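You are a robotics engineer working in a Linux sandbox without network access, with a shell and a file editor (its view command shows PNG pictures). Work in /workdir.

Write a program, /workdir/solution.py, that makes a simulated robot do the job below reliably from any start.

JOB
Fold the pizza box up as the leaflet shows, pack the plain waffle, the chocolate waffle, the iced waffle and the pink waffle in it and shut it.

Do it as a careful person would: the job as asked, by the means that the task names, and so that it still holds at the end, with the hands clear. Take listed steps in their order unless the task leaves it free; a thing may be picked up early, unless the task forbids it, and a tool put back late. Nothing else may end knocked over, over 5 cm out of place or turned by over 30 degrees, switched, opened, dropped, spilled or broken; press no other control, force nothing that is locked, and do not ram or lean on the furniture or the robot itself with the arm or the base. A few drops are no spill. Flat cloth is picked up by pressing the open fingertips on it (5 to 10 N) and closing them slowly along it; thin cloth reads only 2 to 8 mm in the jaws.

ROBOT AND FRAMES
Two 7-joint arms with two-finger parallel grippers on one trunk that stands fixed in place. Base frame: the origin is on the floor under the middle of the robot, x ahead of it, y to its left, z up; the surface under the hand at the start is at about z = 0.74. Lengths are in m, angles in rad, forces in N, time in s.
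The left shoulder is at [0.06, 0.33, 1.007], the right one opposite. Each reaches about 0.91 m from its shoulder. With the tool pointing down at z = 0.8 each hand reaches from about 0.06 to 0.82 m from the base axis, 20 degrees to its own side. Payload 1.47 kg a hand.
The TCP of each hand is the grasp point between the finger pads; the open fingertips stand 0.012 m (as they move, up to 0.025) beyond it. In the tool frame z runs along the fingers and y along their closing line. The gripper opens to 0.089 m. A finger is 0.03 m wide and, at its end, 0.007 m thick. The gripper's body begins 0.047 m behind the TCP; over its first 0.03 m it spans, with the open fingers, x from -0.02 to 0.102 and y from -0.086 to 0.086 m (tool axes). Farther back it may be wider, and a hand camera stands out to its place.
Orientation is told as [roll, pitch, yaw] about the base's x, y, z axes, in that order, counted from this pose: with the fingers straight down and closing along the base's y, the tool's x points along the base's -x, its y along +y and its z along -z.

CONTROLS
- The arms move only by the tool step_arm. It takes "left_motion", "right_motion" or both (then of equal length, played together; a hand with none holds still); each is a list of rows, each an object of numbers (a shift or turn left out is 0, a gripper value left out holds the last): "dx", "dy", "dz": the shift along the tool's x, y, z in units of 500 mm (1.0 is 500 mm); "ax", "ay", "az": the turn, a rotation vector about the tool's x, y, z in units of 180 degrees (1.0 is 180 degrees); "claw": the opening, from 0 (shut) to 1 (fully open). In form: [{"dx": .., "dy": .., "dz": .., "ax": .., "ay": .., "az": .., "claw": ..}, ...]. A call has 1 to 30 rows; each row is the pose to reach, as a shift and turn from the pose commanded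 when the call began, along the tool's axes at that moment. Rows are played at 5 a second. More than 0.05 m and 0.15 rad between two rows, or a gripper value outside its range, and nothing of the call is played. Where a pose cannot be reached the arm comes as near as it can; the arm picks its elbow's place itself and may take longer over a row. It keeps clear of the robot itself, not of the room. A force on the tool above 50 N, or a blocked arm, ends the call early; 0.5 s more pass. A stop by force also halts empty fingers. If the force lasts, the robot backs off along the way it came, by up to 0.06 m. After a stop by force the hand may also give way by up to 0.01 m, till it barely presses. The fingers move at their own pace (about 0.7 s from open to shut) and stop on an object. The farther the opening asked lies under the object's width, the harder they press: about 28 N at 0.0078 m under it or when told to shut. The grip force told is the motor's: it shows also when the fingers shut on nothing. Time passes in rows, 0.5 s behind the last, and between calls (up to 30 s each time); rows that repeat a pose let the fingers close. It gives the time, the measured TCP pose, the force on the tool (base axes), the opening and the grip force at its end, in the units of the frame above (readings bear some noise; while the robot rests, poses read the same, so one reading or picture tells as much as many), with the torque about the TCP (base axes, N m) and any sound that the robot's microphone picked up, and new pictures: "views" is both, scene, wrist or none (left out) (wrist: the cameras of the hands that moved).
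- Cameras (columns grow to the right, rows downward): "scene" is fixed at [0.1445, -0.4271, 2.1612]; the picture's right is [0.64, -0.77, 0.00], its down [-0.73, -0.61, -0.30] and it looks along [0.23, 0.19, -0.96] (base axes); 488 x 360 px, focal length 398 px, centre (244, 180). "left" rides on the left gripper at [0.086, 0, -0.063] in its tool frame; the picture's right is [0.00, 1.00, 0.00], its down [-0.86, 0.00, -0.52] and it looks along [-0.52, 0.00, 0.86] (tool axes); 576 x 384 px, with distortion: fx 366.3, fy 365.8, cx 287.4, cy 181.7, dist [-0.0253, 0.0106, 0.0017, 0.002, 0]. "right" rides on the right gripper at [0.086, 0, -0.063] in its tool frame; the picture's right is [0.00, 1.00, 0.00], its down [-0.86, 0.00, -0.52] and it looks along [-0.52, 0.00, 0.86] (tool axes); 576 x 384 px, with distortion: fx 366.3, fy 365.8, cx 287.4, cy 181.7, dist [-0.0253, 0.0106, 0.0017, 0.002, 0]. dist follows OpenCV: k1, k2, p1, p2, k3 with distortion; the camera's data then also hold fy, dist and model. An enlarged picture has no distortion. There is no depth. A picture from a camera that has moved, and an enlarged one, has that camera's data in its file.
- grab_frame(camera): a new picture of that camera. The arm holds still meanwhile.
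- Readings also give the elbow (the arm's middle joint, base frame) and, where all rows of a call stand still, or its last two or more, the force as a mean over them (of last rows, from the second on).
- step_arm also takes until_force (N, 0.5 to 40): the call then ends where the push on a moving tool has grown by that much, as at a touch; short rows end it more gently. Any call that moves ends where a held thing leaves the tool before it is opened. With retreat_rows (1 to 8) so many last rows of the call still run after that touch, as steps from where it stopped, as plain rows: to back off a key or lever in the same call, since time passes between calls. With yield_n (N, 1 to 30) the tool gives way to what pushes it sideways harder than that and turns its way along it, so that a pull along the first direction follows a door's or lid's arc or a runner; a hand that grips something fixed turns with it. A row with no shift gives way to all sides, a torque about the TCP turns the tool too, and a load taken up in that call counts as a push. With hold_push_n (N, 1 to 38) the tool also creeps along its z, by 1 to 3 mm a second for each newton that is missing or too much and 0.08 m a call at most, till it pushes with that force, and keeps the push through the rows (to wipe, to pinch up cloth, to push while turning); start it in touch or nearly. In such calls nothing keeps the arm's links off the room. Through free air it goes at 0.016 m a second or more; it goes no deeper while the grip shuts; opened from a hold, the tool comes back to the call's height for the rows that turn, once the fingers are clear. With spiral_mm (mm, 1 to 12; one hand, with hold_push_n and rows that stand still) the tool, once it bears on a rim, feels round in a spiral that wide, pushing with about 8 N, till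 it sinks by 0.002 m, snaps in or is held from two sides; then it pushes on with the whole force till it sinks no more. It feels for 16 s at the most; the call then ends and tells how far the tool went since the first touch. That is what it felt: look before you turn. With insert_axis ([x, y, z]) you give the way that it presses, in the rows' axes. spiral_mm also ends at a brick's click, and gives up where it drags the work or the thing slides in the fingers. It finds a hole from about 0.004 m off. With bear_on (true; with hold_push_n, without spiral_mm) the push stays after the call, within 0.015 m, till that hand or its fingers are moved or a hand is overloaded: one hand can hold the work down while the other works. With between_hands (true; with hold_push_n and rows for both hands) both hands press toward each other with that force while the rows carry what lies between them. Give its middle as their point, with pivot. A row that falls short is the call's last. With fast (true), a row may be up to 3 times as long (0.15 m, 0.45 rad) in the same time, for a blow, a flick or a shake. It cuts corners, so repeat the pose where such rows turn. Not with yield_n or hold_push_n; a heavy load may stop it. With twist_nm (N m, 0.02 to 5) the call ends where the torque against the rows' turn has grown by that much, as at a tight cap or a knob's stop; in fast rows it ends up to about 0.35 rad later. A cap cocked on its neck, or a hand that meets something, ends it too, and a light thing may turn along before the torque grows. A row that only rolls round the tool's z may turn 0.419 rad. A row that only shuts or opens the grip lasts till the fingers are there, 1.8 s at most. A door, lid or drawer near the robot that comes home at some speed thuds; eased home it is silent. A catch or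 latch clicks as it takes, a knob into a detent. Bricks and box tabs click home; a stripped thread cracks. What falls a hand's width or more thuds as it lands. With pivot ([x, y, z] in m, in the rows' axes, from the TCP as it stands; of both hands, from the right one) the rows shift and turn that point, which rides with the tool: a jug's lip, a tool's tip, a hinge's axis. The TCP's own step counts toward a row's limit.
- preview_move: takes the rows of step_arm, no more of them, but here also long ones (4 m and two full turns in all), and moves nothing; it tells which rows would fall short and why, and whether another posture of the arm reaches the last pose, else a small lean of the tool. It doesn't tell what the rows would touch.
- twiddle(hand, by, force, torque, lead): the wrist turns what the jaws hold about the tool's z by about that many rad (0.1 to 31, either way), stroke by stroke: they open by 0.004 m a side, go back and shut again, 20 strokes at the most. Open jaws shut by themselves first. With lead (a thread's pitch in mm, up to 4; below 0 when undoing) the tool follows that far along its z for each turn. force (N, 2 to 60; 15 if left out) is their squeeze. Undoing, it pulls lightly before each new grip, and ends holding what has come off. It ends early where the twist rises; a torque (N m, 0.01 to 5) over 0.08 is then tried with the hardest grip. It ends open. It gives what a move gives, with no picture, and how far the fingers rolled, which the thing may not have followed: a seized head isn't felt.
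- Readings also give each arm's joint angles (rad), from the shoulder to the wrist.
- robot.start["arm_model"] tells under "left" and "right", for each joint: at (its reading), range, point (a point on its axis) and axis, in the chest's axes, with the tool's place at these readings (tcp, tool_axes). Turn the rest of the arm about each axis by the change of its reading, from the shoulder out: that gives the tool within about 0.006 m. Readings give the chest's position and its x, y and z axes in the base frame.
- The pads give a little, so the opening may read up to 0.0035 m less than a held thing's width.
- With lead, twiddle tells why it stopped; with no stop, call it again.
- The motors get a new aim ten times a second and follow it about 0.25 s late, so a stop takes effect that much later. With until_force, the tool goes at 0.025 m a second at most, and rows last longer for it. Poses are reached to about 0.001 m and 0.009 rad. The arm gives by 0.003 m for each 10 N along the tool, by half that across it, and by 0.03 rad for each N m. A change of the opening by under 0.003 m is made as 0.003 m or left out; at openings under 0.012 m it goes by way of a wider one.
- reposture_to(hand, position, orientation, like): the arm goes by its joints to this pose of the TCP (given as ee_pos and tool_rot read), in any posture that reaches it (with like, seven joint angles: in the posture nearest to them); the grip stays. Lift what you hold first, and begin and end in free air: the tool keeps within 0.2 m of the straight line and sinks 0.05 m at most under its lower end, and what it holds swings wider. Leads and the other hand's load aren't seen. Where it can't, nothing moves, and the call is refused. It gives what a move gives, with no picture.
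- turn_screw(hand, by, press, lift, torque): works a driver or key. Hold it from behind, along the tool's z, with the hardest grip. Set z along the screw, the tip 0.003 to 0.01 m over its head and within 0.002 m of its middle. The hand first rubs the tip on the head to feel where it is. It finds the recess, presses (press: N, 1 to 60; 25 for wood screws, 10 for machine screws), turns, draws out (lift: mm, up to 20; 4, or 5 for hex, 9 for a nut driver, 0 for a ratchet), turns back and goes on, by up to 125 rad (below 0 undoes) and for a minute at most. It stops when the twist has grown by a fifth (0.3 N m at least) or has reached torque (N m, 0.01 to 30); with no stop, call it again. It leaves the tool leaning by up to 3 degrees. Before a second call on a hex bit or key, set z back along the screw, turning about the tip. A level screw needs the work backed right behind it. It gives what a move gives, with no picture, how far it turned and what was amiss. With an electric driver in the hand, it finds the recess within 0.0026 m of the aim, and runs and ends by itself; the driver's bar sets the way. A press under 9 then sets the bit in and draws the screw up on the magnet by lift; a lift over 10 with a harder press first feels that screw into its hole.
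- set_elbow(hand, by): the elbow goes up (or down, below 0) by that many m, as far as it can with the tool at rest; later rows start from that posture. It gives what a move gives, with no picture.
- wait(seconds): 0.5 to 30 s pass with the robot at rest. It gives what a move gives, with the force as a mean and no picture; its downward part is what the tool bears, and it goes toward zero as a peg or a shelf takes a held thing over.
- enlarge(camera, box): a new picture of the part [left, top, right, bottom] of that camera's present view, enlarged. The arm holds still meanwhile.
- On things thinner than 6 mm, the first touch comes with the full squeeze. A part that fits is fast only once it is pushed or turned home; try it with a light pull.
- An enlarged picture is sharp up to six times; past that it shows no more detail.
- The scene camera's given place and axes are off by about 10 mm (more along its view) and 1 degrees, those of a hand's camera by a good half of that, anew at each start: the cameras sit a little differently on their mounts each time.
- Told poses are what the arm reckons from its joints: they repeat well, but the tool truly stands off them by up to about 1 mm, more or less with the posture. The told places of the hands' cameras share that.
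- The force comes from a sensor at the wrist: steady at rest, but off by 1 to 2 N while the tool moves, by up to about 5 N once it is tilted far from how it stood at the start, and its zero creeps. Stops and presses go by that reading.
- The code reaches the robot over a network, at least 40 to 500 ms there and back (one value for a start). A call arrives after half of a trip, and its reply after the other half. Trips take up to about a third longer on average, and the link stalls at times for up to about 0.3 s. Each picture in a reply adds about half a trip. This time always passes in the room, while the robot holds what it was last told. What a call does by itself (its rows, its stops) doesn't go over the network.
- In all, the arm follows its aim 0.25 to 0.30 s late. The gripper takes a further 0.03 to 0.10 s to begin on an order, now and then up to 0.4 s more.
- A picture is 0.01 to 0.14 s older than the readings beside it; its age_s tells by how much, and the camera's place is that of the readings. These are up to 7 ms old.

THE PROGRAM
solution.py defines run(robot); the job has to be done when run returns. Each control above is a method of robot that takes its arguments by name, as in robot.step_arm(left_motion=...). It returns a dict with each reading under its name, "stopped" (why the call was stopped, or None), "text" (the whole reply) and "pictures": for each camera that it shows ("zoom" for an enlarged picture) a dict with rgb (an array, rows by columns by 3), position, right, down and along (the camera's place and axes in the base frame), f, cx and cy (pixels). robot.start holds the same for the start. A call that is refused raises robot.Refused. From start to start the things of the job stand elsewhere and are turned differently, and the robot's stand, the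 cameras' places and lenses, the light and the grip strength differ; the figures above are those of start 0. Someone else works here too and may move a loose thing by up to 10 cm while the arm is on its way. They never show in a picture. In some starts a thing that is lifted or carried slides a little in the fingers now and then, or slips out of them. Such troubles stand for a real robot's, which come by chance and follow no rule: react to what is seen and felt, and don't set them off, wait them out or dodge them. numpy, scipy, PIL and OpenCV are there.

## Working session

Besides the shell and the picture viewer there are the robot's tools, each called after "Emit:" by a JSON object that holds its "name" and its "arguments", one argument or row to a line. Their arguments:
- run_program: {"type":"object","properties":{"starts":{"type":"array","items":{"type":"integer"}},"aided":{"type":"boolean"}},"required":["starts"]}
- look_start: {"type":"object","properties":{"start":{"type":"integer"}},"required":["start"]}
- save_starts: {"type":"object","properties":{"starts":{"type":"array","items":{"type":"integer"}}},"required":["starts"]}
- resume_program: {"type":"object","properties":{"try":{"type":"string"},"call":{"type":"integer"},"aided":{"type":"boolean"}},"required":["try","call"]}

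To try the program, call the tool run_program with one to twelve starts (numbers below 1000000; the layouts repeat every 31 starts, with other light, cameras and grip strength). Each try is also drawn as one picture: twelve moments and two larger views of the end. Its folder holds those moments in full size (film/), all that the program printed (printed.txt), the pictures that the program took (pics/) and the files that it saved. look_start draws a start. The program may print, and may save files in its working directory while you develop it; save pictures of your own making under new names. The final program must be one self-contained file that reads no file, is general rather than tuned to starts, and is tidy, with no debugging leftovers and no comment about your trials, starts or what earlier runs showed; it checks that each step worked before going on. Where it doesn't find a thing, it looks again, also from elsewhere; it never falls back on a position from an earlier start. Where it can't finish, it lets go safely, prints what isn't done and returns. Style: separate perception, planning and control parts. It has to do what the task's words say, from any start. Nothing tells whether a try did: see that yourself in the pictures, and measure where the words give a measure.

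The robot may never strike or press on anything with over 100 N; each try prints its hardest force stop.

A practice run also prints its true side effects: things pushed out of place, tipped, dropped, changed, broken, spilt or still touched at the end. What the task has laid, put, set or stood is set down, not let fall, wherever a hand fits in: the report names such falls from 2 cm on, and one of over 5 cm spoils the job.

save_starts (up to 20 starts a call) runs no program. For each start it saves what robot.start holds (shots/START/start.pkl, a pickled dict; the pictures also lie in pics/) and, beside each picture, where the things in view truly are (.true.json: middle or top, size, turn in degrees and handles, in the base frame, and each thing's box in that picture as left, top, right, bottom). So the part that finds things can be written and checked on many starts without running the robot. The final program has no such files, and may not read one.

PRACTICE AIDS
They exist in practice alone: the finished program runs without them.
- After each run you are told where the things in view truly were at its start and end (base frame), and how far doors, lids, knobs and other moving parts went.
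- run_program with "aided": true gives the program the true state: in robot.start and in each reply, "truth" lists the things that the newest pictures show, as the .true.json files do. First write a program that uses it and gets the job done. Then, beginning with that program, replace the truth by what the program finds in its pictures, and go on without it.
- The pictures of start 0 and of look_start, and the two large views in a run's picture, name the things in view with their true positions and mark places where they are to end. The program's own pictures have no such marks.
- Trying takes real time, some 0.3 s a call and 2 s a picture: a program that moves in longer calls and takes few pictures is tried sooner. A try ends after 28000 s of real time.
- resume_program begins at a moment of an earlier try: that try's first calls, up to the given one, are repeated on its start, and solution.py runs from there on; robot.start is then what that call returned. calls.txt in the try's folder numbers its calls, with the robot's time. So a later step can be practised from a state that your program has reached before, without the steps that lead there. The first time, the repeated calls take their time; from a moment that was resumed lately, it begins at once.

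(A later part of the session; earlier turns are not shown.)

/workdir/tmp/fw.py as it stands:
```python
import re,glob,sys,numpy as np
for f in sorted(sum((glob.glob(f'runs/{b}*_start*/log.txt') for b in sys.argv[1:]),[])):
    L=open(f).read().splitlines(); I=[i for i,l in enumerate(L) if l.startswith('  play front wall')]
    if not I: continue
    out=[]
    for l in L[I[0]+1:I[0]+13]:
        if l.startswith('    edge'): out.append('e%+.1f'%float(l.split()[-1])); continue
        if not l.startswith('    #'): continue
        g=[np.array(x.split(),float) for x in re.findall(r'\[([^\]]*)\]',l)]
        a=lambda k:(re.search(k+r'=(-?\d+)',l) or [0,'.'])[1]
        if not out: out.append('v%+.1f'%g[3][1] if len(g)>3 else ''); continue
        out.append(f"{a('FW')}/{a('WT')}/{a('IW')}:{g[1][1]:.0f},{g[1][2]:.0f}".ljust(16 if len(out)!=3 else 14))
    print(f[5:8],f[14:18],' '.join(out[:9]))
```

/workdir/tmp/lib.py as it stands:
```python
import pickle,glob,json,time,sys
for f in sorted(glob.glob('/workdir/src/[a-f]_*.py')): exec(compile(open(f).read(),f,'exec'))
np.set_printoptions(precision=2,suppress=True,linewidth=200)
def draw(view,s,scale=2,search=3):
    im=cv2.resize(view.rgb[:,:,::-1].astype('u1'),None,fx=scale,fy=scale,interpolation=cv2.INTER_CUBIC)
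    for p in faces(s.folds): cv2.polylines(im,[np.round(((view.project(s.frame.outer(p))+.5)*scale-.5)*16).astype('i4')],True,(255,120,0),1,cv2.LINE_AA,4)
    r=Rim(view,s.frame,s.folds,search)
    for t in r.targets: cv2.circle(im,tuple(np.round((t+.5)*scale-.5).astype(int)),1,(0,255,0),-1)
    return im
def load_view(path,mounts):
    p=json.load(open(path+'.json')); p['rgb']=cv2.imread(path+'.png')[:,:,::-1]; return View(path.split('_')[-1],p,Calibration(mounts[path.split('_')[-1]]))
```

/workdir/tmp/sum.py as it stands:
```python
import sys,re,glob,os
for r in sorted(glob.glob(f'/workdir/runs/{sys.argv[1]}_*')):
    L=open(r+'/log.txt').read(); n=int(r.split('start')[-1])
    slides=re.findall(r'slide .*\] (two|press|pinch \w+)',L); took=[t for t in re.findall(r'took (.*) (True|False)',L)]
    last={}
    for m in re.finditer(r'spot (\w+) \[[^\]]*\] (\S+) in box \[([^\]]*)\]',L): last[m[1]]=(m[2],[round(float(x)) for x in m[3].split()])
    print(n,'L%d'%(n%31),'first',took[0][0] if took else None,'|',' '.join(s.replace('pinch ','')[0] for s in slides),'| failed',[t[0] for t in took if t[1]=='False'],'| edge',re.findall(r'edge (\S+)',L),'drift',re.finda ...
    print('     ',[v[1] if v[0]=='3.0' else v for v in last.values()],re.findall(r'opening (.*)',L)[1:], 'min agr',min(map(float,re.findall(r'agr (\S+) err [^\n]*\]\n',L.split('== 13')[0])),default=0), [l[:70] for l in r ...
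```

```bash
cd /workdir; python3 tmp/sum.py 101 | cut -c1-330; python3 tmp/fw.py 101
```

```text
1181 L3 first far side | p f n n n | failed ['front wall'] | edge ['-0.3', '-0.2', '-1.2', '0.0', 'form', '-0.6', 'True', '-0.4', '0.1'] drift ['-2', '-1', '-2', '-2'] jumps 4
      [[43, 34], [-43, -38], [44, -37], [-44, 34]] ['3.9 88 BW=88 LID=94 nW=97 FL=86'] min agr 0.49 ['trying again: a move was stopped in row 5 (left hand): the arm was blo', 'done: the box is folded, packed and shut'] 1 
1182 L4 first near side | p n n n | failed [] | edge ['-0.6', '-0.6', '-2.6', 'form', '0.6', 'True', '0.3', '-0.3'] drift ['-1', '1', '1', '1'] jumps 6
      [[43, 36], [-43, -38], [42, -39], [-42, 34]] ['3.6 88 BW=87 LID=92 fW=99 FL=87'] min agr 0.47 ['done: the box is folded, packed and shut'] 1 
1183 L5 first near side | n n | failed [] | edge ['-0.4', '-0.5', '-0.3', 'form', '-0.2', 'True', '0.2', '-0.2'] drift ['0', '1', '0', '0', '0', '-1'] jumps 3
      [[46, 35], [-41, -38], [43, -38], [-43, 34]] ['3.5 88 BW=87 LID=93 fW=98 FL=87'] min agr 0.56 ['done: the box is folded, packed and shut'] 0 
1184 L6 first near side | p n n n n n n | failed [] | edge ['-1.5', '-1.5', '-0.3', 'form', '-0.0', 'True', '0.6', '-1.1'] drift ['-1', '0', '2', '1'] jumps 4
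      [[43, 33], [-47, -40], [-44, 35], [42, -39]] ['3.9 72 BW=88 LID=94 nW=95 FL=86'] min agr 0.54 ['done: the box is folded, packed and shut'] 1 
1185 L7 first near side | n n | failed [] | edge ['1.1', '-2.5', '-1.4', 'form', '-0.1', 'True', '1.3', '-1.9'] drift ['-1', '-1', '-2', '-1'] jumps 4
      [[43, 36], [-44, -35], [45, -38], [-45, 35]] ['3.6 88 BW=87 LID=92 fW=98 FL=87'] min agr 0.42 ['done: the box is folded, packed and shut'] 0 
1187 L9 first near side | p n | failed [] | edge ['-0.6', '-0.9', '1.1', 'form', '-2.0', 'True', '1.0', '-0.9'] drift ['0', '-2', '-3', '-1', '40', '0', '2', '-3', '1'] jumps 3
      [[44, 33], [-44, -38], [-43, 34], [44, -39]] ['3.3 88 LID=93 fW=98 FL=87'] min agr 0.48 ["trying again: the iced waffle isn't held by its middle", 'done: the box is folded, packed and shut'] 0 
1191 L13 first near side | n n | failed [] | edge ['0.3', '-0.9', '-1.8', 'form', '0.7', 'True', '0.2', '-0.2'] drift ['-2', '1', '-1', '-2', '-1', '-1'] jumps 2
      [[45, 36], [-41, -35], [44, -36], [-43, 35]] ['3.4 88 LID=93 fW=99 FL=87'] min agr 0.45 ['done: the box is folded, packed and shut'] 2 
1196 L18 first near side | p t n n n | failed ['front wall'] | edge ['-1.2', '0.0', '-1.5', '0.0', 'form', '-0.1', 'True', '-1.1', '0.9'] drift ['-2', '-1', '-2', '-2'] jumps 4
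      [[44, 36], [-44, -37], [44, -37], [-43, 35]] ['3.1 69 LID=94 fW=99 nW=97 FL=86'] min agr 0.53 ['done: the box is folded, packed and shut'] 1 
1197 L19 first far side | f n n | failed [] | edge ['-1.3', '0.0', '0.0', 'form', '-1.4', 'True', '0.1', '0.1'] drift ['-1', '1', '1', '0'] jumps 3
      [[43, 34], [-41, -37], [-45, 34], [45, -38]] ['3.7 88 LID=93 fW=98 nW=96 FL=87'] min agr 0.45 ['done: the box is folded, packed and shut'] 0 
1199 L21 first near side | n | failed [] | edge ['-1.2', '0.6', '0.4', 'form', '-0.7', 'True', '-1.1', '2.3'] drift ['-1', '-1', '-1'] jumps 5
      [[43, 34], [-43, -37], ('8.0', [88, 380]), ('8.0', [-1, 387])] [] min agr 0.52 ['trying again: a finger met something beside the plain waffle', "trying again: the plain waffle isn't in the fingers", "trying again: the hand can't get at the plain waffle", "trying again: the hand can't get at the plain waffle"] 1 
1204 L26 first near side | p n n n n n | failed [] | edge ['0.7', '-1.6', '0.9', 'form', '-0.1', 'True', '1.4', '-1.2'] drift ['-15', '2', '-2', '3', '-2'] jumps 2
      [[45, 36], [-41, -36], [43, -37], [-41, 36]] ['3.2 70 BW=88 LID=93 fW=99 nW=97 FL=86'] min agr 0.62 ["trying again: the plain waffle isn't held by its middle", 'done: the box is folded, packed and shut'] 2 
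1207 L29 first near side | n n | failed [] | edge ['1.0', '-1.9', '-1.2', 'form', '-0.4', 'True', '1.2', '-1.5'] drift ['0', '-1', '-1', '-1'] jumps 5
      [[37, -44], [-34, -45], [-34, 45], [37, 44]] ['32.3 47 WT=95 IW=84 LID=83 fW=98 nW=95 FL=87', '29.8 47 WT=95 IW=84 LID=83 fW=98 nW=95 FL=87', '35.1 47 WT=95 IW=84 LID=83 fW=98 nW=95 FL=87', '10.0 75 WT=95 IW=84 LID=83 fW=98 nW=95 FL=87', '10.4 75 WT=95 IW=84 BW=86 LID=83 fW=98 nW=95 FL=87'] min agr 0.43 ["giving up, since 
101 1181 v+0.5 e-1.2 ./24/37:9,8      31/18/27:3,-0  ./19/27:3,2      ./33/32:5,16     ././28:0,11      ./97/58:-2,2     ./70/108:-13,0  
101 1182 v-0.9 e-2.6 ./12/50:12,13    30/10/38:3,-0  ./10/40:1,2      ./29/48:4,15     ././41:-1,8      ./97/61:-2,4     ./72/108:-16,-1 
101 1183 v-0.1 e-0.3 ./11/52:12,13    29/10/40:2,-2  ./10/40:1,1      ./24/50:4,13     ./64/48:1,15     ./96/62:-2,3     ./72/108:-16,-4 
101 1184 v+0.4 e-0.3 ./41/16:11,9     30/33/10:2,0   ./33/11:1,2      ./52/12:4,12     ././10:5,16      ./97/59:-3,2     ./72/108:-14,0  
101 1185 v-0.7 e-1.4 ./9/53:12,14     29/8/41:2,-1   ./8/41:1,2       ./28/51:4,15     ./81/45:-1,9     ./97/62:-2,4     ./72/108:-17,-2 
101 1187 v+1.2 e+1.1 ./14/46:12,12    29/13/36:2,-2  ./13/36:1,2      ./35/43:3,14     ./84/38:-0,10    ./97/61:-3,2     ./72/108:-16,-2 
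101 1191 v-0.0 e-1.8 ./14/47:11,11    29/12/38:3,-2  ./12/38:2,1      ./26/46:5,16     ./85/39:-1,10    ./97/60:-1,4     ./72/108:-13,-2 
101 1196 v+0.2 e-1.5 ./18/44:9,9      30/14/34:1,-1  ./14/34:2,1      ./30/41:4,15     ./81/36:-0,10    ./97/58:-3,2     ./70/108:-14,-2 
101 1197 v+0.7 e+0.0 ./13/48:11,12    30/11/38:2,-0  ./11/38:1,2      ./27/44:5,17     ./63/39:4,20     ./97/61:-1,5     ./72/108:-14,0  
101 1199 v+2.1 e+0.4 ./12/49:11,12    29/11/38:2,-2  ./11/38:1,2      ./28/46:5,15     ./81/40:-1,12    ./97/62:-2,4     ./72/108:-16,-1 
101 1204 v+1.0 e+0.9 ./12/50:10,11    30/10/39:2,-0  ./10/39:0,2      ./26/47:4,16     ./84/42:-2,10    ./97/59:-2,2     ./73/107:-13,-0 
101 1207 v-0.6 e-1.2 ./14/48:11,11    30/12/36:3,-1  ./12/36:1,2      ./31/43:4,15     ./66/39:2,16     ./97/60:-3,2     ./72/108:-15,-2 
```

```bash
cd /workdir; sed -n '/== 12/,$p' runs/101_start1207/log.txt | cut -c1-190 | head -120
```

```text
== 12 call 286 t=672 FL=48
  #288 fit right [537.8 -83.1   0.1] agr 0.65 err [ 1.8 -1.1  0.1]
  #290 spot plain [808. 192.  92.] 8.0 in box [270.8 274.4] err [ 1. -1.  0.] [0.807, 0.191, 0.757] 0
  #290 spot chocolate [807. 104.  87.] 8.0 in box [269.6 186.4] err [ 1.1 -1.9  0. ] [0.805, 0.103, 0.757] 0
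  #290 spot iced [683. 195.  85.] 8.0 in box [145.8 277.7] err [ 1.1 -0.9  0. ] [0.682, 0.194, 0.757] 0
  #290 spot pink [681. 107.  90.] 8.0 in box [143.6 189.7] err [ 1. -1. -1.] [0.68, 0.106, 0.757] 0
  #292 fit right [538.  -82.3   0.2] agr 0.69 err [ 2.  -0.3  0.2]
  #294 spot plain [807. 192.  92.] 8.0 in box [269.8 273.4] err [ 1. -0.  0.] [0.807, 0.191, 0.757] 0
  take plain 20 -1 False [ 36.5 -46.    0. ]
   drift 0
   gap 47.0 0.0481 2.5
  #301 fit right [538.2 -83.6   0.1] agr 0.53 err [ 2.2 -1.6  0.1]
  #306 spot plain [ 575.6 -127.1    0. ] 3.0 in box [ 37.4 -43.6] err [0.6 0.9 0. ] [0.575, -0.128, 0.752] 0
  #308 fit right [538.2 -83.4   0.1] agr 0.43 err [ 2.2 -1.4  0.1]
  #310 spot chocolate [805. 105.  87.] 8.0 in box [267.2 187.9] err [2.  0.1 0. ] [0.805, 0.103, 0.757] 0
  take chocolate 20 -1 False [-36.5 -46.    0. ]
   drift -1
   gap 47.0 0.0481 2.2
  #317 fit right [538.2 -83.5   0.1] agr 0.52 err [ 2.2 -1.5  0.1]
  #322 spot chocolate [ 503.7 -128.5    0. ] 3.0 in box [-34.5 -44.9] err [1.7 1.5 0. ] [0.502, -0.13, 0.752] 0
  #324 fit right [538.1 -83.6   0.1] agr 0.46 err [ 2.1 -1.6  0.1]
  #326 spot iced [682. 195.  85.] 8.0 in box [144.6 278.2] err [1.  0.1 0. ] [0.682, 0.194, 0.757] 0
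  take iced 0 -1 False [-36.5  42.    0. ]
   drift -1
   gap 47.0 0.0484 2.1
  #333 fit right [538.1 -83.4   0.1] agr 0.57 err [ 2.1 -1.4  0.1]
  #338 spot iced [503.5 -38.6   0. ] 3.0 in box [-34.5  44.8] err [1.5 1.4 0. ] [0.502, -0.04, 0.752] 0
  #340 fit right [537.7 -83.2   0.2] agr 0.63 err [ 1.7 -1.2  0.2]
  #342 spot pink [680. 107.  90.] 8.0 in box [142.9 189.7] err [ 1. -0. -1.] [0.68, 0.106, 0.757] 0
  take pink 0 -1 False [36.5 42.   0. ]
   drift -1
   gap 47.0 0.0481 2.4
  #349 fit right [538.2 -83.3   0.1] agr 0.58 err [ 2.2 -1.3  0.1]
  #354 spot pink [575.1 -39.5 180. ] 3.0 in box [37.  43.7] err [1.1 2.5 0. ] [0.574, -0.042, 0.752] 0
== 13 call 354 t=811 BW=28 FL=48
  #357 fit left+right [535.5 -81.    0.2] agr 0.38 err [-0.5  1.   0.2] [93.6 91.  88. ]
  #357 fit left+right [536.5 -81.    0.2] agr 0.53 err [0.5 1.  0.2] [27.1 -0.5 42.6]
  #357 fit left+right [535.4 -81.    0.2] agr 0.47 err [-0.6  1.   0.2] [93.1 84.8 77.4]
  #357 fit left+right [535.4 -79.    0.3] agr 0.18 err [-0.6  3.   0.3] [91.9 85.6 30. ]
  #357 fit left+right [536.3 -79.3   0.3] agr 0.11 err [0.3 2.7 0.3] [92.1 74.  47. ]
  #357 fit left+right [535.  -77.3   0.4] agr 0.12 err [-1.   4.7  0.4] [90.4 63.1 47. ]
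  #357 fit left+right [535.2 -81.2   0.1] agr 0.18 err [-0.8  0.8  0.1] [85.4 43.6 47. ]
  #357 fit left+right [535.  -81.2   0.1] agr 0.22 err [-1.   0.8  0.1] [74.5 22.2 47. ]
  #357 fit left+right [536.2 -81.1   0.4] agr 0.48 err [0.2 0.9 0.4] [29.6 -3.2 48.2]
  #357 fit left+right [536.4 -81.    0.3] agr 0.53 err [0.4 1.  0.3] [23.8  3.8 41.2]
  opening 152.4 41 fW=99 nW=96 FL=48
  #359 fit right [537.9 -81.3   0.2] agr 0.65 err [1.9 0.7 0.2] [26.5  1.  41.7]
  play shut form 1 margin [22.5]
    #361 [0. 0. 0.] [ 0.  0. -0.] [ 0. -0.  0.] [-1.9 -0.7 -0.2] nW=96 FL=48
    #363 [0. 0. 0.] [0. 1. 0.] [-0.  0. -0.] [-1.9 -0.7 -0.2] fW=99 FL=48
    #364 [0. 0. 0.] [ 0. -0.  0.] [-0.  0. -0.] [-1.9  0.3 -0.2] LID=6 fW=99 nW=96 FL=48
    #365 [-0. -1.  1.] [1. 0. 3.] [-0.  0. -0.] [-1.9  1.3 -0.2] BW=90 LID=59 FL=47
    #366 [0. 0. 0.] [-0. -0. -0.] [ 0. -1.  2.] [-0.9  1.3 -0.2] BW=90 LID=59 fW=98 nW=96 FL=47
    #367 [0. 0. 0.] [-0. -1.  0.] [1. 0. 2.] [-0.9  1.3 -0.2] BW=90 LID=59 fW=98 nW=96 FL=47
    #368 [0. 0. 0.] [ 0. -1.  0.] [1. 1. 0.] [-0.9  1.3 -0.2] BW=90 LID=64 fW=98 nW=96 FL=47
    #369 [0. 0. 0.] [1. 0. 0.] [-0. -1.  0.] [-0.9  1.3 -0.2] BW=90 LID=64 nW=96 FL=47
    #370 [0. 0. 0.] [1. 0. 0.] [ 0. -0.  0.] [-0.9  1.3 -0.2] BW=90 LID=74 FL=47
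    #371 [0. 0. 0.] [1. 0. 0.] [-0. -4.  7.] [-1.9  4.3  0.8] BW=90 LID=79 FL=92
   #372 note: stopped in row 3 (left hand): the held thing left the tool; the commanded pose is now the measured one
    #373 [0. 0. 0.] [0. 1. 0.] [-9.  4. 39.] [ 0.2 19.3 -0.2] WT=95 IW=84 BW=86 LID=83 FL=87
   #374 note: stopped in row 4 (left hand): the held thing left the tool; the commanded pose is now the measured one
    #375 [0. 0. 0.] [0. 1. 0.] [-0. -0.  0.] [-0.8 21.3 -0.2] WT=95 IW=84 BW=86 LID=83 FL=87
    #376 [0. 0. 0.] [0. 0. 0.] [-0. -1. -0.] [-0.8 21.3 -0.2] WT=95 IW=84 LID=83 fW=98 nW=95 FL=87
  #379 fit left+right [535.8 -75.3   0.7] agr 0.12 err [ -1.2 -15.3   0.7] [89. 91. 88.]
  #379 fit left+right [535.6 -75.1   0.6] agr 0.11 err [ -1.4 -15.1   0.6] [28.  0. 47.]
  #379 fit left+right [539.5 -91.8   1.5] agr 0.22 err [  2.5 -31.8   1.5] [87.7 83.9 75. ]
  #379 fit left+right [538.5 -82.3   0.5] agr 0.30 err [  1.5 -22.3   0.5] [87.6 83.8 30. ]
  #379 fit left+right [538.4 -78.9   0.4] agr 0.27 err [  1.4 -18.9   0.4] [91.5 79.4 47.3]
  #379 fit left+right [534.9 -64.2   0.1] agr 0.12 err [-2.1 -4.2  0.1] [86.1 61.6 46.9]
  #379 fit left+right [534.6 -66.1  -0.1] agr 0.07 err [-2.4 -6.1 -0.1] [84.1 45.2 47. ]
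  #379 fit left+right [534.1 -61.9  -0.5] agr 0.10 err [-2.9 -1.9 -0.5] [67.8 18.9 47. ]
  #379 fit left+right [535.7 -75.2   0.7] agr 0.12 err [ -1.3 -15.2   0.7] [50.  5. 47.]
  #379 fit left+right [535.5 -75.3   0.5] agr 0.11 err [ -1.5 -15.3   0.5] [15.  0. 47.]
  opening 32.3 47 WT=95 IW=84 LID=83 fW=98 nW=95 FL=87
  #381 fit right [538.2 -67.4   0.3] agr 0.54 err [ 1.2 -7.4  0.3] [97.2 72.3 46.9]
  play shut form 1 margin [16.]
    #383 [0. 0. 0.] [-0. -1. -0.] [ 0. -0.  0.] [-1.2  7.4 -0.3] WT=95 IW=84 LID=83 fW=98 nW=95 FL=87
    #384 [0. 0. 0.] [ 0. -0.  0.] [ 0. -0.  0.] [-1.2  7.4 -0.3] WT=95 IW=84 LID=83 fW=98 nW=95 FL=87
    #386 [0. 0. 0.] [1. 0. 0.] [-0. -1.  0.] [-1.2  7.4 -0.3] WT=95 IW=84 BW=86 LID=83 FL=87
    #387 [0. 0. 0.] [0. 0. 0.] [ 0. -0. -0.] [-1.2  7.4 -0.3] WT=95 IW=84 BW=86 LID=83 FL=87
    #388 [0. 0. 0.] [0. 1. 0.] [ 0. -4.  6.] [-1.2  5.4 -0.3] WT=95 IW=84 BW=88 LID=81 FL=89
   #389 note: stopped in row 3 (left hand): the held thing left the tool; the commanded pose is now the measured one
    #390 [0. 0. 0.] [0. 0. 0.] [-11.   4.  39.] [ 0.9 19.4 -0.3] WT=95 IW=84 BW=86 LID=83 FL=87
   #391 note: stopped in row 4 (left hand): the held thing left the tool; the commanded pose is now the measured one
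    #392 [0. 0. 0.] [0. 1. 0.] [-0. -0. -0.] [-0.1 20.4 -0.3] WT=95 IW=84 BW=86 LID=83 FL=87
    #393 [0. 0. 0.] [0. 0. 0.] [ 0. -1. -0.] [-0.1 20.4 -0.3] WT=95 IW=84 LID=83 fW=98 nW=95 FL=87
  #396 fit left+right [535.5 -61.5  -0.6] agr 0.16 err [ -2.5 -14.5  -0.6] [89. 91. 88.]
  #396 fit left+right [535.2 -61.2  -0.9] agr 0.15 err [ -2.8 -14.2  -0.9] [28.  0. 47.]
  #396 fit left+right [540.1 -79.1   1.1] agr 0.21 err [  2.1 -32.1   1.1] [87.6 83.8 75. ]
  #396 fit left+right [539.4 -69.1   0.1] agr 0.31 err [  1.4 -22.1   0.1] [87.4 83.6 30.2]
  #396 fit left+right [539.2 -65.8  -0. ] agr 0.30 err [  1.2 -18.8  -0. ] [91.4 79.2 47.5]
  #396 fit left+right [534.6 -55.   -0.3] agr 0.15 err [-3.4 -8.  -0.3] [87.6 62.6 46.7]
  #396 fit left+right [535.7 -46.3  -0.3] agr 0.36 err [-2.3  0.7 -0.3] [87.  38.7 47. ]
  #396 fit left+right [535.1 -46.3  -0.3] agr 0.19 err [-2.9  0.7 -0.3] [68.1 19.2 47. ]
  #396 fit left+right [535.2 -61.3  -0.8] agr 0.16 err [ -2.8 -14.3  -0.8] [50.  5. 47.]
  #396 fit left+right [535.3 -61.3  -0.8] agr 0.16 err [ -2.7 -14.3  -0.8] [15.  0. 47.]
  opening 29.8 47 WT=95 IW=84 LID=83 fW=98 nW=95 FL=87
  #398 fit right [539.4 -53.3  -0.3] agr 0.56 err [ 1.4 -6.3 -0.3] [96.8 71.6 46.7]
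  play shut form 0 margin [0.]
    #400 [0. 0. 0.] [-0. -1.  0.] [ 0. -0.  0.] [-1.4  6.3  0.3] WT=95 IW=84 LID=83 fW=98 nW=95 FL=87
    #401 [0. 0. 0.] [ 0. -0.  0.] [ 0. -0.  1.] [-1.4  6.3  0.3] WT=95 IW=84 LID=83 fW=98 nW=95 FL=87
    #403 [0. 0. 0.] [0. 0. 0.] [-0. -0. -0.] [-1.4  6.3  0.3] WT=95 IW=84 BW=86 LID=83 FL=87
    #404 [0. 0. 0.] [0. 0. 0.] [-0. -0. -0.] [-1.4  6.3  0.3] WT=95 IW=84 BW=86 LID=83 FL=87
    #405 [0. 0. 0.] [0. 0. 0.] [-0. -3.  5.] [-2.4  6.3  0.3] WT=95 IW=84 BW=86 LID=83 FL=88
    #406 [0. 0. 0.] [0. 1. 0.] [-5. -5. 27.] [-3.4 12.3 -0.7] WT=95 IW=84 BW=90 LID=79 FL=92
   #407 note: stopped in row 4 (left hand): the held thing left the tool; the commanded pose is now the measured one
    #408 [0. 0. 0.] [0. 0. 0.] [-0. -0. -0.] [-4.5 20.3 -0.7] WT=95 IW=84 BW=86 LID=83 FL=87
    #409 [0. 0. 0.] [ 0.  1. -0.] [-0. -0.  0.] [-4.5 20.3 -0.7] WT=95 IW=84 LID=83 fW=98 nW=95 FL=87
  #412 fit left+right [535.7 -48.2   2. ] agr 0.13 err [  0.9 -15.2   3. ] [89. 91. 88.]
  #412 fit left+right [535.6 -48.    1.9] agr 0.12 err [  0.8 -15.    2.9] [28.  0. 47.]
  #412 fit left+right [536.6 -64.6   0.1] agr 0.21 err [  2.2 -31.5   1.1] [87.7 83.9 75. ]
  #412 fit left+right [536.6 -54.8  -0.8] agr 0.30 err [  2.  -21.8   0.2] [87.3 83.4 30. ]
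  #412 fit left+right [536.2 -51.8  -1. ] agr 0.30 err [  1.5 -18.8   0. ] [91.4 79.2 47.2]
  #412 fit left+right [532.6 -32.1  -1.3] agr 0.37 err [-2.4  0.9 -0.3] [86.8 58.2 47.3]
  #412 fit left+right [532.2 -32.1  -1.3] agr 0.36 err [-2.8  0.8 -0.3] [86.9 44.3 47. ]
  #412 fit left+right [533.3 -46.4   0.5] agr 0.04 err [ -1.4 -13.4   1.5] [70. 20. 47.]
  #412 fit left+right [535.7 -48.    2. ] agr 0.12 err [  0.9 -15.    3. ] [50.  5. 47.]
  #412 fit left+right [535.6 -48.    1.9] agr 0.11 err [  0.8 -15.    2.9] [15.  0. 47.]
  opening 35.1 47 WT=95 IW=84 LID=83 fW=98 nW=95 FL=87
  #414 fit right [536.  -38.9  -1.3] agr 0.58 err [ 1.1 -5.9 -0.3] [99.  69.9 47.3]
```

```bash
cd /workdir; cat tmp/p1.py; ls runs/101_start1207/pics | tail -30; python3 tmp/p1.py 101_start1207 378 379 381; for n in 1182 1185 1197; do sed -n '/play shut/,/fit/p' runs/101_start$n/log.txt | cut -c1-150 | tail -8; done
```

```text
exec(open('tmp/lib.py').read())
import os,re
def pics_of(run):
    P=sorted(glob.glob(f'{run}/pics/*.png'),key=lambda p:int(os.path.basename(p).split('_')[0])); P=[p[:-4] for p in P if not os.path.basename(p).startswith('000')]
    N=[int(l.split()[0]) for l in open(run+'/calls.txt') if 'grab_frame' in l]
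    return dict(zip(N[::-1],P[::-1]))
if __name__=='__main__':
    P=pics_of('runs/'+sys.argv[1]); ims=[]
    for n in sys.argv[2:]:
        im=cv2.resize(cv2.imread(P[int(n)]+'.png'),(720,480)); cv2.putText(im,n,(5,25),0,0.8,(0,255,255),2); ims.append(im)
    if len(ims)%2: ims.append(ims[0]*0)
    cv2.imwrite('tmp/a.png',np.vstack([np.hstack(ims[i:i+2]) for i in range(0,len(ims),2)]))
429_left.json
429_left.png
430_right.json
430_right.png
432_right.json
432_right.png
446_left.json
446_left.png
447_right.json
447_right.png
449_right.json
449_right.png
463_left.json
463_left.png
464_right.json
464_right.png
466_right.json
466_right.png
485_left.json
485_left.png
486_right.json
486_right.png
488_right.json
488_right.png
502_left.json
502_left.png
503_right.json
503_right.png
505_right.json
505_right.png
    #392 [0. 0. 0.] [ 0. -1.  1.] [-0.  0.  1.] [-0.2  2.9 -0.3] BW=90 LID=63 fW=99 nW=97 FL=49
    #393 [0. 0. 0.] [-0. -0.  0.] [ 0. -1.  0.] [-0.2  2.9 -0.3] BW=90 LID=64 fW=99 nW=97 FL=49
    #394 [0. 0. 0.] [-0. -0.  0.] [ 0. -0.  0.] [-0.2  2.9 -0.3] BW=90 LID=74 FL=49
    #395 [0. 0. 0.] [-0. -0.  0.] [ 0. -2.  2.] [-0.1  3.9 -0.3] BW=87 LID=84 FL=90
    #396 [0. 0. 0.] [0. 0. 0.] [ 0. -1.  1.] [-0.9  5.  -0.3] BW=87 LID=92 FL=87
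    #397 [0. 0. 0.] [-0. -0.  1.] [ 0. -1.  0.] [-0.9  5.  -0.3] BW=87 LID=92 FL=87
    #398 [0. 0. 0.] [-0.  0.  0.] [ 0. -0. -0.] [-0.9  5.  -0.3] BW=87 LID=92 fW=99 nW=97 FL=87
  #401 fit left+right [420.2 -15.3   7.3] agr 0.58 err [1.4 1.5 0.3] [87.  89.3 88.2]
    #362 [0. 0. 0.] [ 0. -0.  0.] [-0. -1. -0.] [-1.6  2.3  0.5] BW=90 LID=64 fW=99 nW=96 FL=49
    #363 [0. 0. 0.] [-0. -1. -0.] [ 0. -1.  0.] [-1.6  2.3  0.5] BW=90 LID=64 fW=99 nW=96 FL=49
    #364 [0. 0. 0.] [-1. -1. -0.] [ 0. -0.  1.] [-1.6  2.3  0.5] BW=90 LID=74 FL=49
    #365 [0. 0. 0.] [-0. -1. -1.] [ 0. -0.  1.] [-2.6  2.5 -0.5] BW=87 LID=84 FL=90
    #366 [0. 0. 0.] [-0. -1. -0.] [0. 0. 0.] [-2.4  3.4 -0.5] BW=87 LID=92 FL=87
    #367 [0. 0. 0.] [-0. -1. -0.] [-0. -0.  0.] [-2.4  3.4 -0.5] BW=87 LID=92 FL=87
    #368 [0. 0. 0.] [-0. -1. -0.] [-0.  0. -0.] [-2.4  3.4 -0.5] BW=87 LID=92 fW=98 nW=96 FL=87
  #371 fit left+right [465.2   4.5   7.6] agr 0.51 err [-0.7  0.6  0.6] [87.5 88.9 88.2]
    #372 [0. 0. 0.] [ 0. -1.  1.] [-0.  0.  0.] [ 0.1  2.8 -0.5] BW=90 LID=63 fW=99 nW=96 FL=48
    #373 [0. 0. 0.] [0. 0. 1.] [ 0. -0.  1.] [ 0.1  2.8 -0.5] BW=90 LID=64 fW=99 nW=96 FL=48
    #374 [0. 0. 0.] [0. 0. 0.] [ 0. -0.  1.] [ 0.1  2.8 -0.5] BW=90 LID=74 FL=48
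    #375 [0. 0. 0.] [-0.  0.  0.] [ 0. -0.  0.] [0.3 3.8 0.5] BW=87 LID=85 FL=90
    #376 [0. 0. 0.] [-0.  0.  0.] [ 0. -0.  0.] [0.3 3.8 0.5] BW=87 LID=93 FL=87
    #377 [0. 0. 0.] [-0.  1.  0.] [ 0. -0.  0.] [0.3 3.8 0.5] BW=87 LID=93 FL=87
    #378 [0. 0. 0.] [-1.  0.  0.] [-0. -0.  0.] [0.3 3.8 0.5] BW=87 LID=93 fW=98 nW=96 FL=87
  #381 fit left+right [501.3 -35.8   7.5] agr 0.60 err [-1.7  0.4 -0.5] [87.2 89.2 88.4]
```

View /workdir/tmp/a.png

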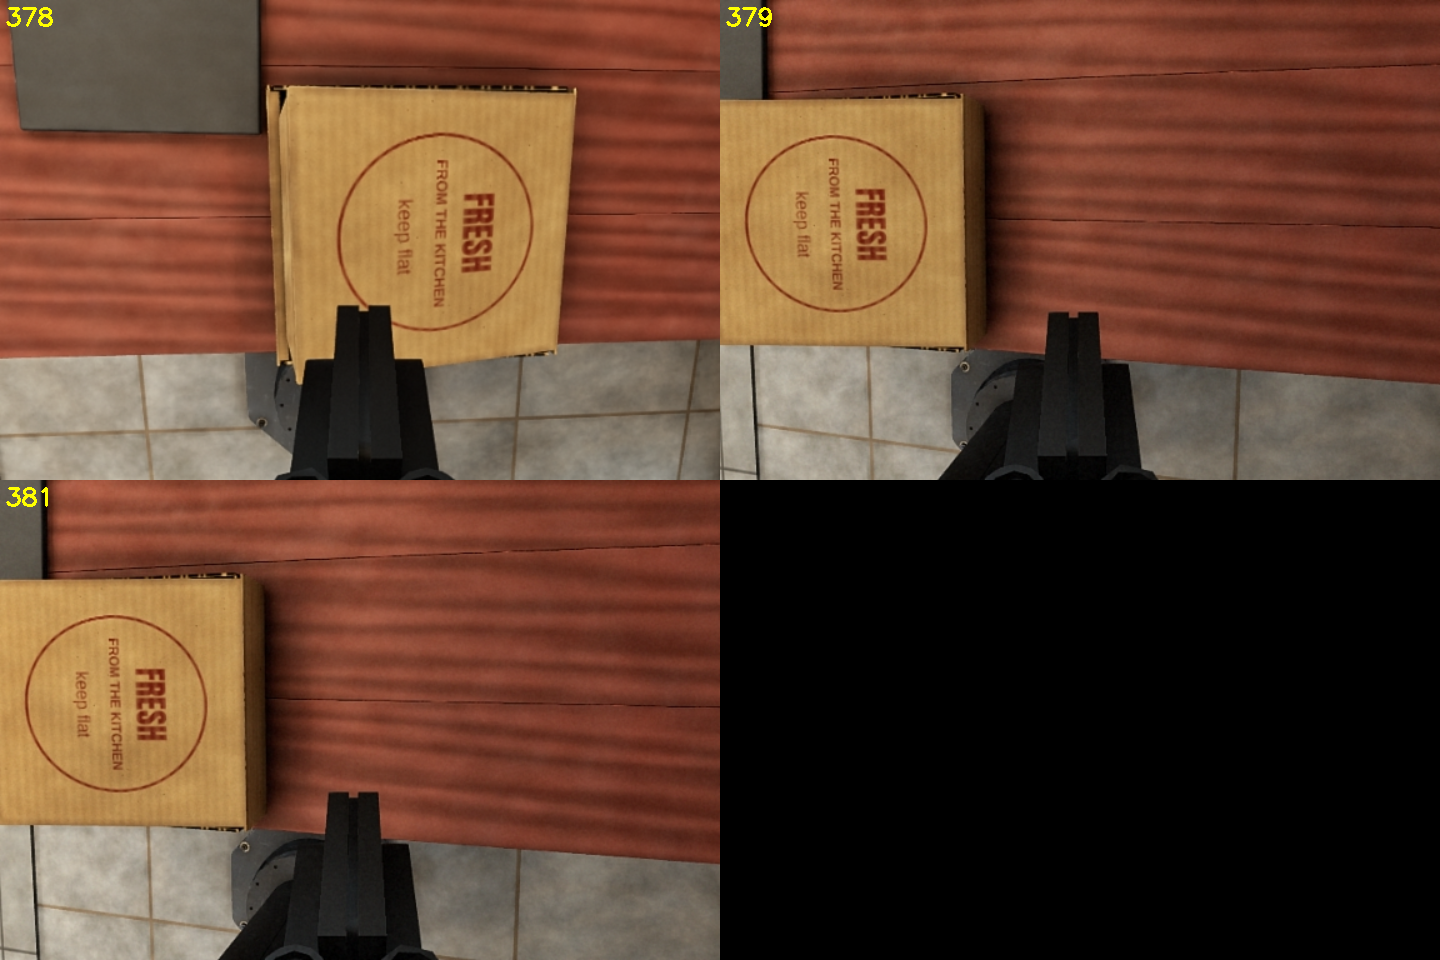

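```bash
cd /workdir; sed -n '/play front wall/,/== 5/p' runs/101_start1207/log.txt | cut -c1-170; sed -n '/== 13/,$p' runs/101_start1207/log.txt | grep -v ' fit ' | cut -c1-150 | sed -n '42,100p'; grep -h "play shut" runs/0[89]*_start*/log.txt runs/101*/log.txt | awk '{print $4}' | sort | uniq -c; grep -l "play shut form 1" runs/*/log.txt
```

```text
  play front wall form 0 margin [16.]
    #137 [ 0. 18.  4.] [-1. 17.  4.] [ -1. -11.  30.] [-1.1 -0.6 -0.3] fB=-39 nB=-38
    edge -1.2
    #138 [ 0. 15. 12.] [-0. 11. 11.] [ 0. -9. 30.] [-1.1 -0.6 -0.3] fB=-39 nB=-38 WT=14 IW=48
    #140 [-0.  2. -2.] [-0.  3. -1.] [ 0. -1. 30.] [-1.1 -0.6 -0.3] fB=-39 nB=-38 FW=30 WT=12 IW=36
    #141 [-0.  3.  2.] [1. 1. 2.] [ 0. -1. 30.] [-1.1 -0.6 -0.3] fB=-39 nB=-38 WT=12 IW=36
    #142 [-0.  9. 20.] [ 2.  4. 15.] [ 0. -5. 30.] [-1.1 -0.6 -0.3] fF=100 nF=100 fB=-39 nB=-38 WT=31 IW=43
    #143 [ 0.  0. 13.] [-2.  2. 16.] [ 1.  1. 30.] [-1.1 -0.6 -0.3] fF=97 nF=96 fB=-39 nB=-38 WT=66 IW=39
    #144 [-0. -6.  1.] [-0. -3.  2.] [-0.  5. 31.] [-1.1 -0.6 -0.3] fB=-39 nB=-38 WT=97 IW=60
    #145 [ -0. -22.  -6.] [ -1. -15.  -2.] [ 0. 13. 24.] [-0.   0.2 -0.3] fB=-39 nB=-38 WT=72 IW=108
   #147 note: heard: click, click
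    #147 [ 0.  0. 32.] [ 1. -2. 29.] [ 2. -1. 29.] [-0.   0.2 -0.3] fB=-39 nB=-38
  #152 fit left [ 536.7 -179.4    7.1] agr 0.71 err [0.7 0.5 0.1]
  took front wall True | fB=-39 nB=-38
== 5 call 152 t=359 fB=-39 nB=-38
  opening 35.1 47 WT=95 IW=84 LID=83 fW=98 nW=95 FL=87
  play shut form 0 margin [-16.]
    #416 [0. 0. 0.] [ 1.  1. -0.] [ 0. -0.  0.] [-1.1  2.8  0.3] WT=95 IW=84 LID=83 fW=98 nW=95 FL=87
    #418 [0. 0. 0.] [0. 0. 0.] [-0.  0. -0.] [-1.1  2.8  0.3] WT=95 IW=84 LID=83 fW=98 nW=95 FL=87
    #419 [0. 0. 0.] [0. 0. 0.] [-0.  0. -0.] [-1.1  2.8  0.3] WT=95 IW=84 LID=83 fW=98 nW=95 FL=87
    #420 [-0. -1.  1.] [0. 0. 0.] [ 0.  0. -0.] [-1.1  2.8  0.3] WT=95 IW=84 BW=86 LID=83 FL=87
    #421 [0. 0. 0.] [ 0. -0. -0.] [0. 0. 0.] [-1.1  2.8  0.3] WT=95 BW=86 LID=83 fW=98 nW=95 FL=87
    #422 [0. 0. 0.] [-0. -1.  0.] [0. 1. 0.] [-1.1  2.8  0.3] WT=95 BW=86 LID=83 fW=98 nW=95 FL=87
    #423 [0. 0. 0.] [-0. -0.  0.] [0. 1. 0.] [-1.1  2.8  0.3] WT=95 IW=84 BW=86 LID=83 fW=98 nW=95 FL=87
    #424 [0. 0. 0.] [0. 1. 0.] [-0. -0. -0.] [-1.1  2.8  0.3] WT=95 IW=84 BW=86 LID=83 FL=87
    #425 [0. 0. 0.] [0. 1. 0.] [-0. -0.  0.] [-1.1  2.8  0.3] WT=95 IW=84 BW=86 LID=83 FL=87
    #426 [0. 0. 0.] [0. 1. 0.] [ 0. -3.  5.] [-1.2  6.8 -0.7] WT=95 IW=84 BW=86 LID=83 FL=88
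    #427 [0. 0. 0.] [0. 1. 0.] [-6. -6. 27.] [-2.3 11.8 -1.7] WT=95 IW=84 BW=90 LID=78 FL=92
   #428 note: stopped in row 4 (left hand): the held thing left the tool; the commanded pose is now the measured one
    #429 [0. 0. 0.] [ 0.  1. -0.] [ 0. -0. -0.] [-4.4 15.8 -1.7] WT=95 IW=84 BW=86 LID=83 FL=87
    #430 [0. 0. 0.] [0. 1. 0.] [-0. -0.  0.] [-4.4 15.8 -1.7] WT=95 IW=84 LID=83 fW=98 nW=95 FL=87
  opening 10.0 75 WT=95 IW=84 LID=83 fW=98 nW=95 FL=87
  play shut form 0 margin [-28.]
    #437 [0. 0. 0.] [ 0. -0. -0.] [0. 0. 0.] [-0.6 -0.5  0.4] WT=95 IW=84 LID=83 fW=98 nW=95 FL=87
    #438 [0. 0. 0.] [ 0. -0.  0.] [0. 0. 0.] [-0.6 -0.5  0.4] WT=95 IW=84 LID=83 fW=98 nW=95 FL=87
    #440 [0. 0. 0.] [ 0. -0.  0.] [-0. -0. -0.] [-0.7  0.5 -0.6] WT=95 IW=84 BW=86 LID=83 FL=87
    #441 [0. 0. 0.] [ 0. -0. -0.] [-0.  0. -0.] [-0.7  0.5 -0.6] WT=95 IW=84 BW=86 LID=83 FL=87
    #442 [0. 0. 0.] [ 0.  0. -0.] [-1. -3.  4.] [-2.   5.4 -1.6] WT=95 IW=84 BW=86 LID=83 FL=88
    #443 [0. 0. 0.] [0. 1. 0.] [ 1. -2.  9.] [-2.5 13.4 -2.6] WT=95 IW=84 BW=89 LID=80 FL=91
   #444 note: stopped in row 3 (left hand): the held thing left the tool; the commanded pose is now the measured one
    #445 [0. 0. 0.] [0. 1. 0.] [-0. -0. -0.] [-5.6 16.2 -2.6] WT=95 IW=84 BW=86 LID=83 FL=87
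    #446 [0. 0. 0.] [0. 1. 0.] [-0. -1. -0.] [-5.6 16.2 -2.6] WT=95 IW=84 LID=83 fW=98 nW=95 FL=87
  opening 10.4 75 WT=95 IW=84 BW=86 LID=83 fW=98 nW=95 FL=87
  play shut form 0 margin [-36.]
    #453 [0. 0. 0.] [-0. -1.  0.] [ 0. -0. -0.] [-1.6  1.8 -0.1] WT=95 IW=84 LID=83 fW=98 nW=95 FL=87
    #454 [0. 0. 0.] [ 0. -0.  0.] [ 0. -0.  0.] [-1.6  1.8 -0.1] WT=95 IW=84 LID=83 fW=98 nW=95 FL=87
    #456 [0. 0. 0.] [0. 0. 0.] [ 0. -0.  0.] [-1.6  1.8 -0.1] WT=95 IW=84 BW=86 LID=83 FL=87
    #457 [0. 0. 0.] [ 0.  0. -0.] [-0. -0. -0.] [-1.6  1.8 -0.1] WT=95 IW=84 BW=86 LID=83 FL=87
    #458 [0. 0. 0.] [ 0.  1. -0.] [ 0. -3.  4.] [-3.   5.7 -1.1] WT=95 IW=84 BW=86 LID=83 FL=88
    #459 [0. 0. 0.] [0. 1. 0.] [-5. -5. 26.] [-3.  14.8 -3.1] WT=95 IW=84 BW=88 LID=82 FL=89
   #460 note: stopped in row 3 (left hand): the held thing left the tool; the commanded pose is now the measured one
    #461 [0. 0. 0.] [0. 1. 0.] [ 0. -0.  0.] [-4.1 15.7 -3.1] WT=95 IW=84 BW=86 LID=83 FL=87
    #462 [0. 0. 0.] [ 0.  1. -0.] [-0. -0.  0.] [-4.1 15.7 -3.1] WT=95 IW=84 LID=83 fW=98 nW=95 FL=87
!! giving up, since the lid won't shut. Not done: the box isn't shut.
end 1074.1 
     35 0
     15 1
runs/076_start1049/log.txt
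runs/078_start1081/log.txt
runs/085_start1103/log.txt
runs/085_start1111/log.txt
runs/086_start1119/log.txt
runs/086_start1121/log.txt
runs/086_start1122/log.txt
runs/086_start1130/log.txt
runs/086_start1144/log.txt
runs/086_start1145/log.txt
runs/096_start1174/log.txt
runs/101_start1181/log.txt
runs/101_start1184/log.txt
runs/101_start1196/log.txt
runs/101_start1204/log.txt
runs/101_start1207/log.txt
```

```bash
cd /workdir; sed -n '/== 12/,$p' runs/101_start1199/log.txt | cut -c1-190 | head -90
```

```text
== 12 call 276 t=648 FL=48
  #278 fit right [514.7  -0.3   7.4] agr 0.72 err [-1.3 -0.1  0.4]
  #280 spot plain [553. 259.   6.] 8.0 in box [ 71.4 252.1] err [-1.2 -1.9  0. ] [0.554, 0.261, 0.757] 0
  #280 spot chocolate [464. 254.   0.] 8.0 in box [-17.5 258.7] err [-2. -2. -1.] [0.466, 0.256, 0.757] 0
  #280 spot iced [546. 385.   0.] 8.0 in box [ 80.8 378. ] err [-1. -1.  1.] [0.547, 0.386, 0.757] 0
  #280 spot pink [458. 379.   5.] 8.0 in box [ -7.3 383.4] err [-1.2 -1.9  0. ] [0.459, 0.381, 0.757] 0
  #282 fit right [514.8   0.1   7.4] agr 0.76 err [-1.1  0.2  0.4]
  #284 spot plain [553. 261.   6.] 8.0 in box [ 71.3 253.9] err [-1.   0.1  0. ] [0.554, 0.261, 0.757] 0
  take plain 0 -1 False [44.  34.5  0. ]
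!! trying again: a finger met something beside the plain waffle
  #291 fit right [514.8   0.5   7.4] agr 0.72 err [-1.1  0.7  0.4]
  #293 spot plain [559. 290.   7.] 8.0 in box [ 81.3 281.3] err [-0.1 -1.   0. ] [0.559, 0.291, 0.757] 0
  #293 spot chocolate [464. 255.   0.] 8.0 in box [-17.4 258.9] err [-2. -1. -1.] [0.466, 0.256, 0.757] 0
  #293 spot iced [546. 385.   0.] 8.0 in box [ 80.7 377.2] err [-1. -1.  1.] [0.547, 0.386, 0.757] 0
  #293 spot pink [459. 380.   5.] 8.0 in box [ -6.2 383.5] err [-0.1 -1.   0. ] [0.459, 0.381, 0.757] 0
  #295 fit right [515.   -0.1   7.4] agr 0.77 err [-1.   0.   0.4]
  #297 spot plain [559. 291.   7.] 8.0 in box [ 81.1 283. ] err [0. 0. 0.] [0.559, 0.291, 0.757] 0
  take plain 0 -1 False [44.  34.5  0. ]
   drift -1
   gap 47.0 0.048 2.5
   #303 note: stopped in row 14 (left hand): the held thing left the tool; the commanded pose is now the measured one
!! trying again: the plain waffle isn't in the fingers
  #309 fit right [515.7  -2.5   6.8] agr 0.66 err [-0.3  0.6 -0.2]
  #311 spot plain [0.566, 0.141, 0.778] 40
  #311 spot chocolate [465. 254.   0.] 8.0 in box [-19.7 260.7] err [-1. -2. -1.] [0.466, 0.256, 0.757] 0
  #311 spot iced [546. 384.   0.] 8.0 in box [ 76.2 380.1] err [-1. -2.  1.] [0.547, 0.386, 0.757] 0
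  #311 spot pink [458. 379.   5.] 8.0 in box [-11.8 385.6] err [-1.2 -1.9  0. ] [0.459, 0.381, 0.757] 0
  #313 spot plain [0.566, 0.141, 0.778] 40
  #315 spot plain [0.566, 0.141, 0.778] 40
  #317 spot plain [0.566, 0.141, 0.778] 40
   #318 note: left hand out of reach, approached as far as the arm can: row 20 (row 20: the arm would meet the robot's body; short by 0.005 m and 0.052 rad)
   #319 note: left hand out of reach, approached as far as the arm can: row 2 (row 2: the arm would meet the robot's body; short by 0.009 m and 0.122 rad)
  #320 spot plain [0.566, 0.141, 0.778] 40
  #322 spot plain [0.566, 0.141, 0.778] 40
  #324 spot plain [0.566, 0.141, 0.778] 40
  #326 spot plain [557.  145.7  39. ] 0.0 in box [ 58.7 142.2] err [-4.9  8.9  5. ] [0.566, 0.141, 0.778] 40
  #328 fit right [515.7  -2.3   6.8] agr 0.71 err [-0.2  0.7 -0.2]
!! trying again: the hand can't get at the plain waffle
  #332 fit right [516.   -3.1   6.7] agr 0.68 err [ 0.  -0.1 -0.3]
  #334 spot plain [0.566, 0.141, 0.778] 40
  #334 spot chocolate [465.  255.7   0. ] 8.0 in box [-20.4 263. ] err [-1.1 -0.3 -1. ] [0.466, 0.256, 0.757] 0
  #334 spot iced [546.  384.7   0. ] 8.0 in box [ 75.1 381.6] err [-1.  -1.3  1. ] [0.547, 0.386, 0.757] 0
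  #334 spot pink [0.459, 0.381, 0.757] 0
  #336 spot plain [0.566, 0.141, 0.778] 40
  #336 spot pink [458. 379.   5.] 8.0 in box [-12.9 386.2] err [-1.2 -1.9  0. ] [0.459, 0.381, 0.757] 0
  #338 spot plain [0.566, 0.141, 0.778] 40
  #340 spot plain [0.566, 0.141, 0.778] 40
   #341 note: left hand out of reach, approached as far as the arm can: row 20 (row 20: the arm would meet the robot's body; short by 0.006 m and 0.052 rad)
   #342 note: left hand out of reach, approached as far as the arm can: row 2 (row 2: the arm would meet the robot's body; short by 0.009 m and 0.122 rad)
  #343 spot plain [0.566, 0.141, 0.778] 40
  #345 spot plain [0.566, 0.141, 0.778] 40
  #347 spot plain [0.566, 0.141, 0.778] 40
  #349 spot plain [557.3 146.1  41. ] 0.0 in box [ 58.5 143.3] err [-4.3  9.1  7. ] [0.566, 0.141, 0.778] 40
  #351 fit right [515.3  -2.7   6.8] agr 0.70 err [-0.6  0.4 -0.2]
!! trying again: the hand can't get at the plain waffle
  #355 fit right [515.7  -2.9   6.8] agr 0.67 err [-0.2  0.2 -0.2]
  #357 spot plain [0.566, 0.141, 0.778] 40
  #357 spot chocolate [464.3 255.1   0. ] 8.0 in box [-20.3 262.3] err [-1.7 -0.9 -1. ] [0.466, 0.256, 0.757] 0
  #357 spot iced [546.3 385.1   0. ] 8.0 in box [ 76.6 381.6] err [-0.6 -0.9  1. ] [0.547, 0.386, 0.757] 0
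  #357 spot pink [0.459, 0.381, 0.757] 0
  #359 spot plain [0.566, 0.141, 0.778] 40
  #359 spot pink [458. 380.   5.] 8.0 in box [-11.7 387. ] err [-1.1 -0.9  0. ] [0.459, 0.381, 0.757] 0
  #361 spot plain [0.566, 0.141, 0.778] 40
  #363 spot plain [0.566, 0.141, 0.778] 40
   #364 note: left hand out of reach, approached as far as the arm can: row 20 (row 20: the arm would meet the robot's body; short by 0.005 m and 0.052 rad)
   #365 note: left hand out of reach, approached as far as the arm can: row 2 (row 2: the arm would meet the robot's body; short by 0.009 m and 0.122 rad)
  #366 spot plain [0.566, 0.141, 0.778] 40
  #368 spot plain [0.566, 0.141, 0.778] 40
  #370 spot plain [0.566, 0.141, 0.778] 40
  #372 spot plain [557.  146.3  41. ] 0.0 in box [ 58.8 143.2] err [-4.5  9.4  7. ] [0.566, 0.141, 0.778] 40
  #374 fit right [515.8  -2.6   6.8] agr 0.70 err [-0.1  0.4 -0.2]
!! trying again: the hand can't get at the plain waffle
  #378 fit right [515.3  -1.9   6.9] agr 0.65 err [-0.5  1.2 -0.1]
  #380 spot plain [0.566, 0.141, 0.778] 40
  #380 spot chocolate [465.  255.3   0. ] 8.0 in box [-19.2 261.4] err [-1.  -0.7 -1. ] [0.466, 0.256, 0.757] 0
  #380 spot iced [546.  385.3   0. ] 8.0 in box [ 76.8 380.7] err [-1.  -0.7  1. ] [0.547, 0.386, 0.757] 0
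  #380 spot pink [0.459, 0.381, 0.757] 0
  #382 spot plain [0.566, 0.141, 0.778] 40
  #382 spot pink [458. 379.   5.] 8.0 in box [-11.3 385. ] err [-1.2 -1.9  0. ] [0.459, 0.381, 0.757] 0
  #384 spot plain [0.566, 0.141, 0.778] 40
  #386 spot plain [0.566, 0.141, 0.778] 40
   #387 note: left hand out of reach, approached as far as the arm can: row 20 (row 20: the arm would meet the robot's body; short by 0.006 m and 0.052 rad)
   #388 note: left hand out of reach, approached as far as the arm can: row 2 (row 2: the arm would meet the robot's body; short by 0.01 m and 0.122 rad)
  #389 spot plain [0.566, 0.141, 0.778] 40
  #391 spot plain [0.566, 0.141, 0.778] 40
  #393 spot plain [0.566, 0.141, 0.778] 40
  #395 spot plain [557.6 146.3  41. ] 0.0 in box [ 59.7 142. ] err [-4.  9.  7.] [0.566, 0.141, 0.778] 40
  #397 fit right [515.9  -2.5   6.8] agr 0.72 err [-0.1  0.5 -0.2]
!! trying again: the hand can't get at the plain waffle
  #401 fit right [515.8  -2.3   6.8] agr 0.65 err [-0.1  0.8 -0.2]
```

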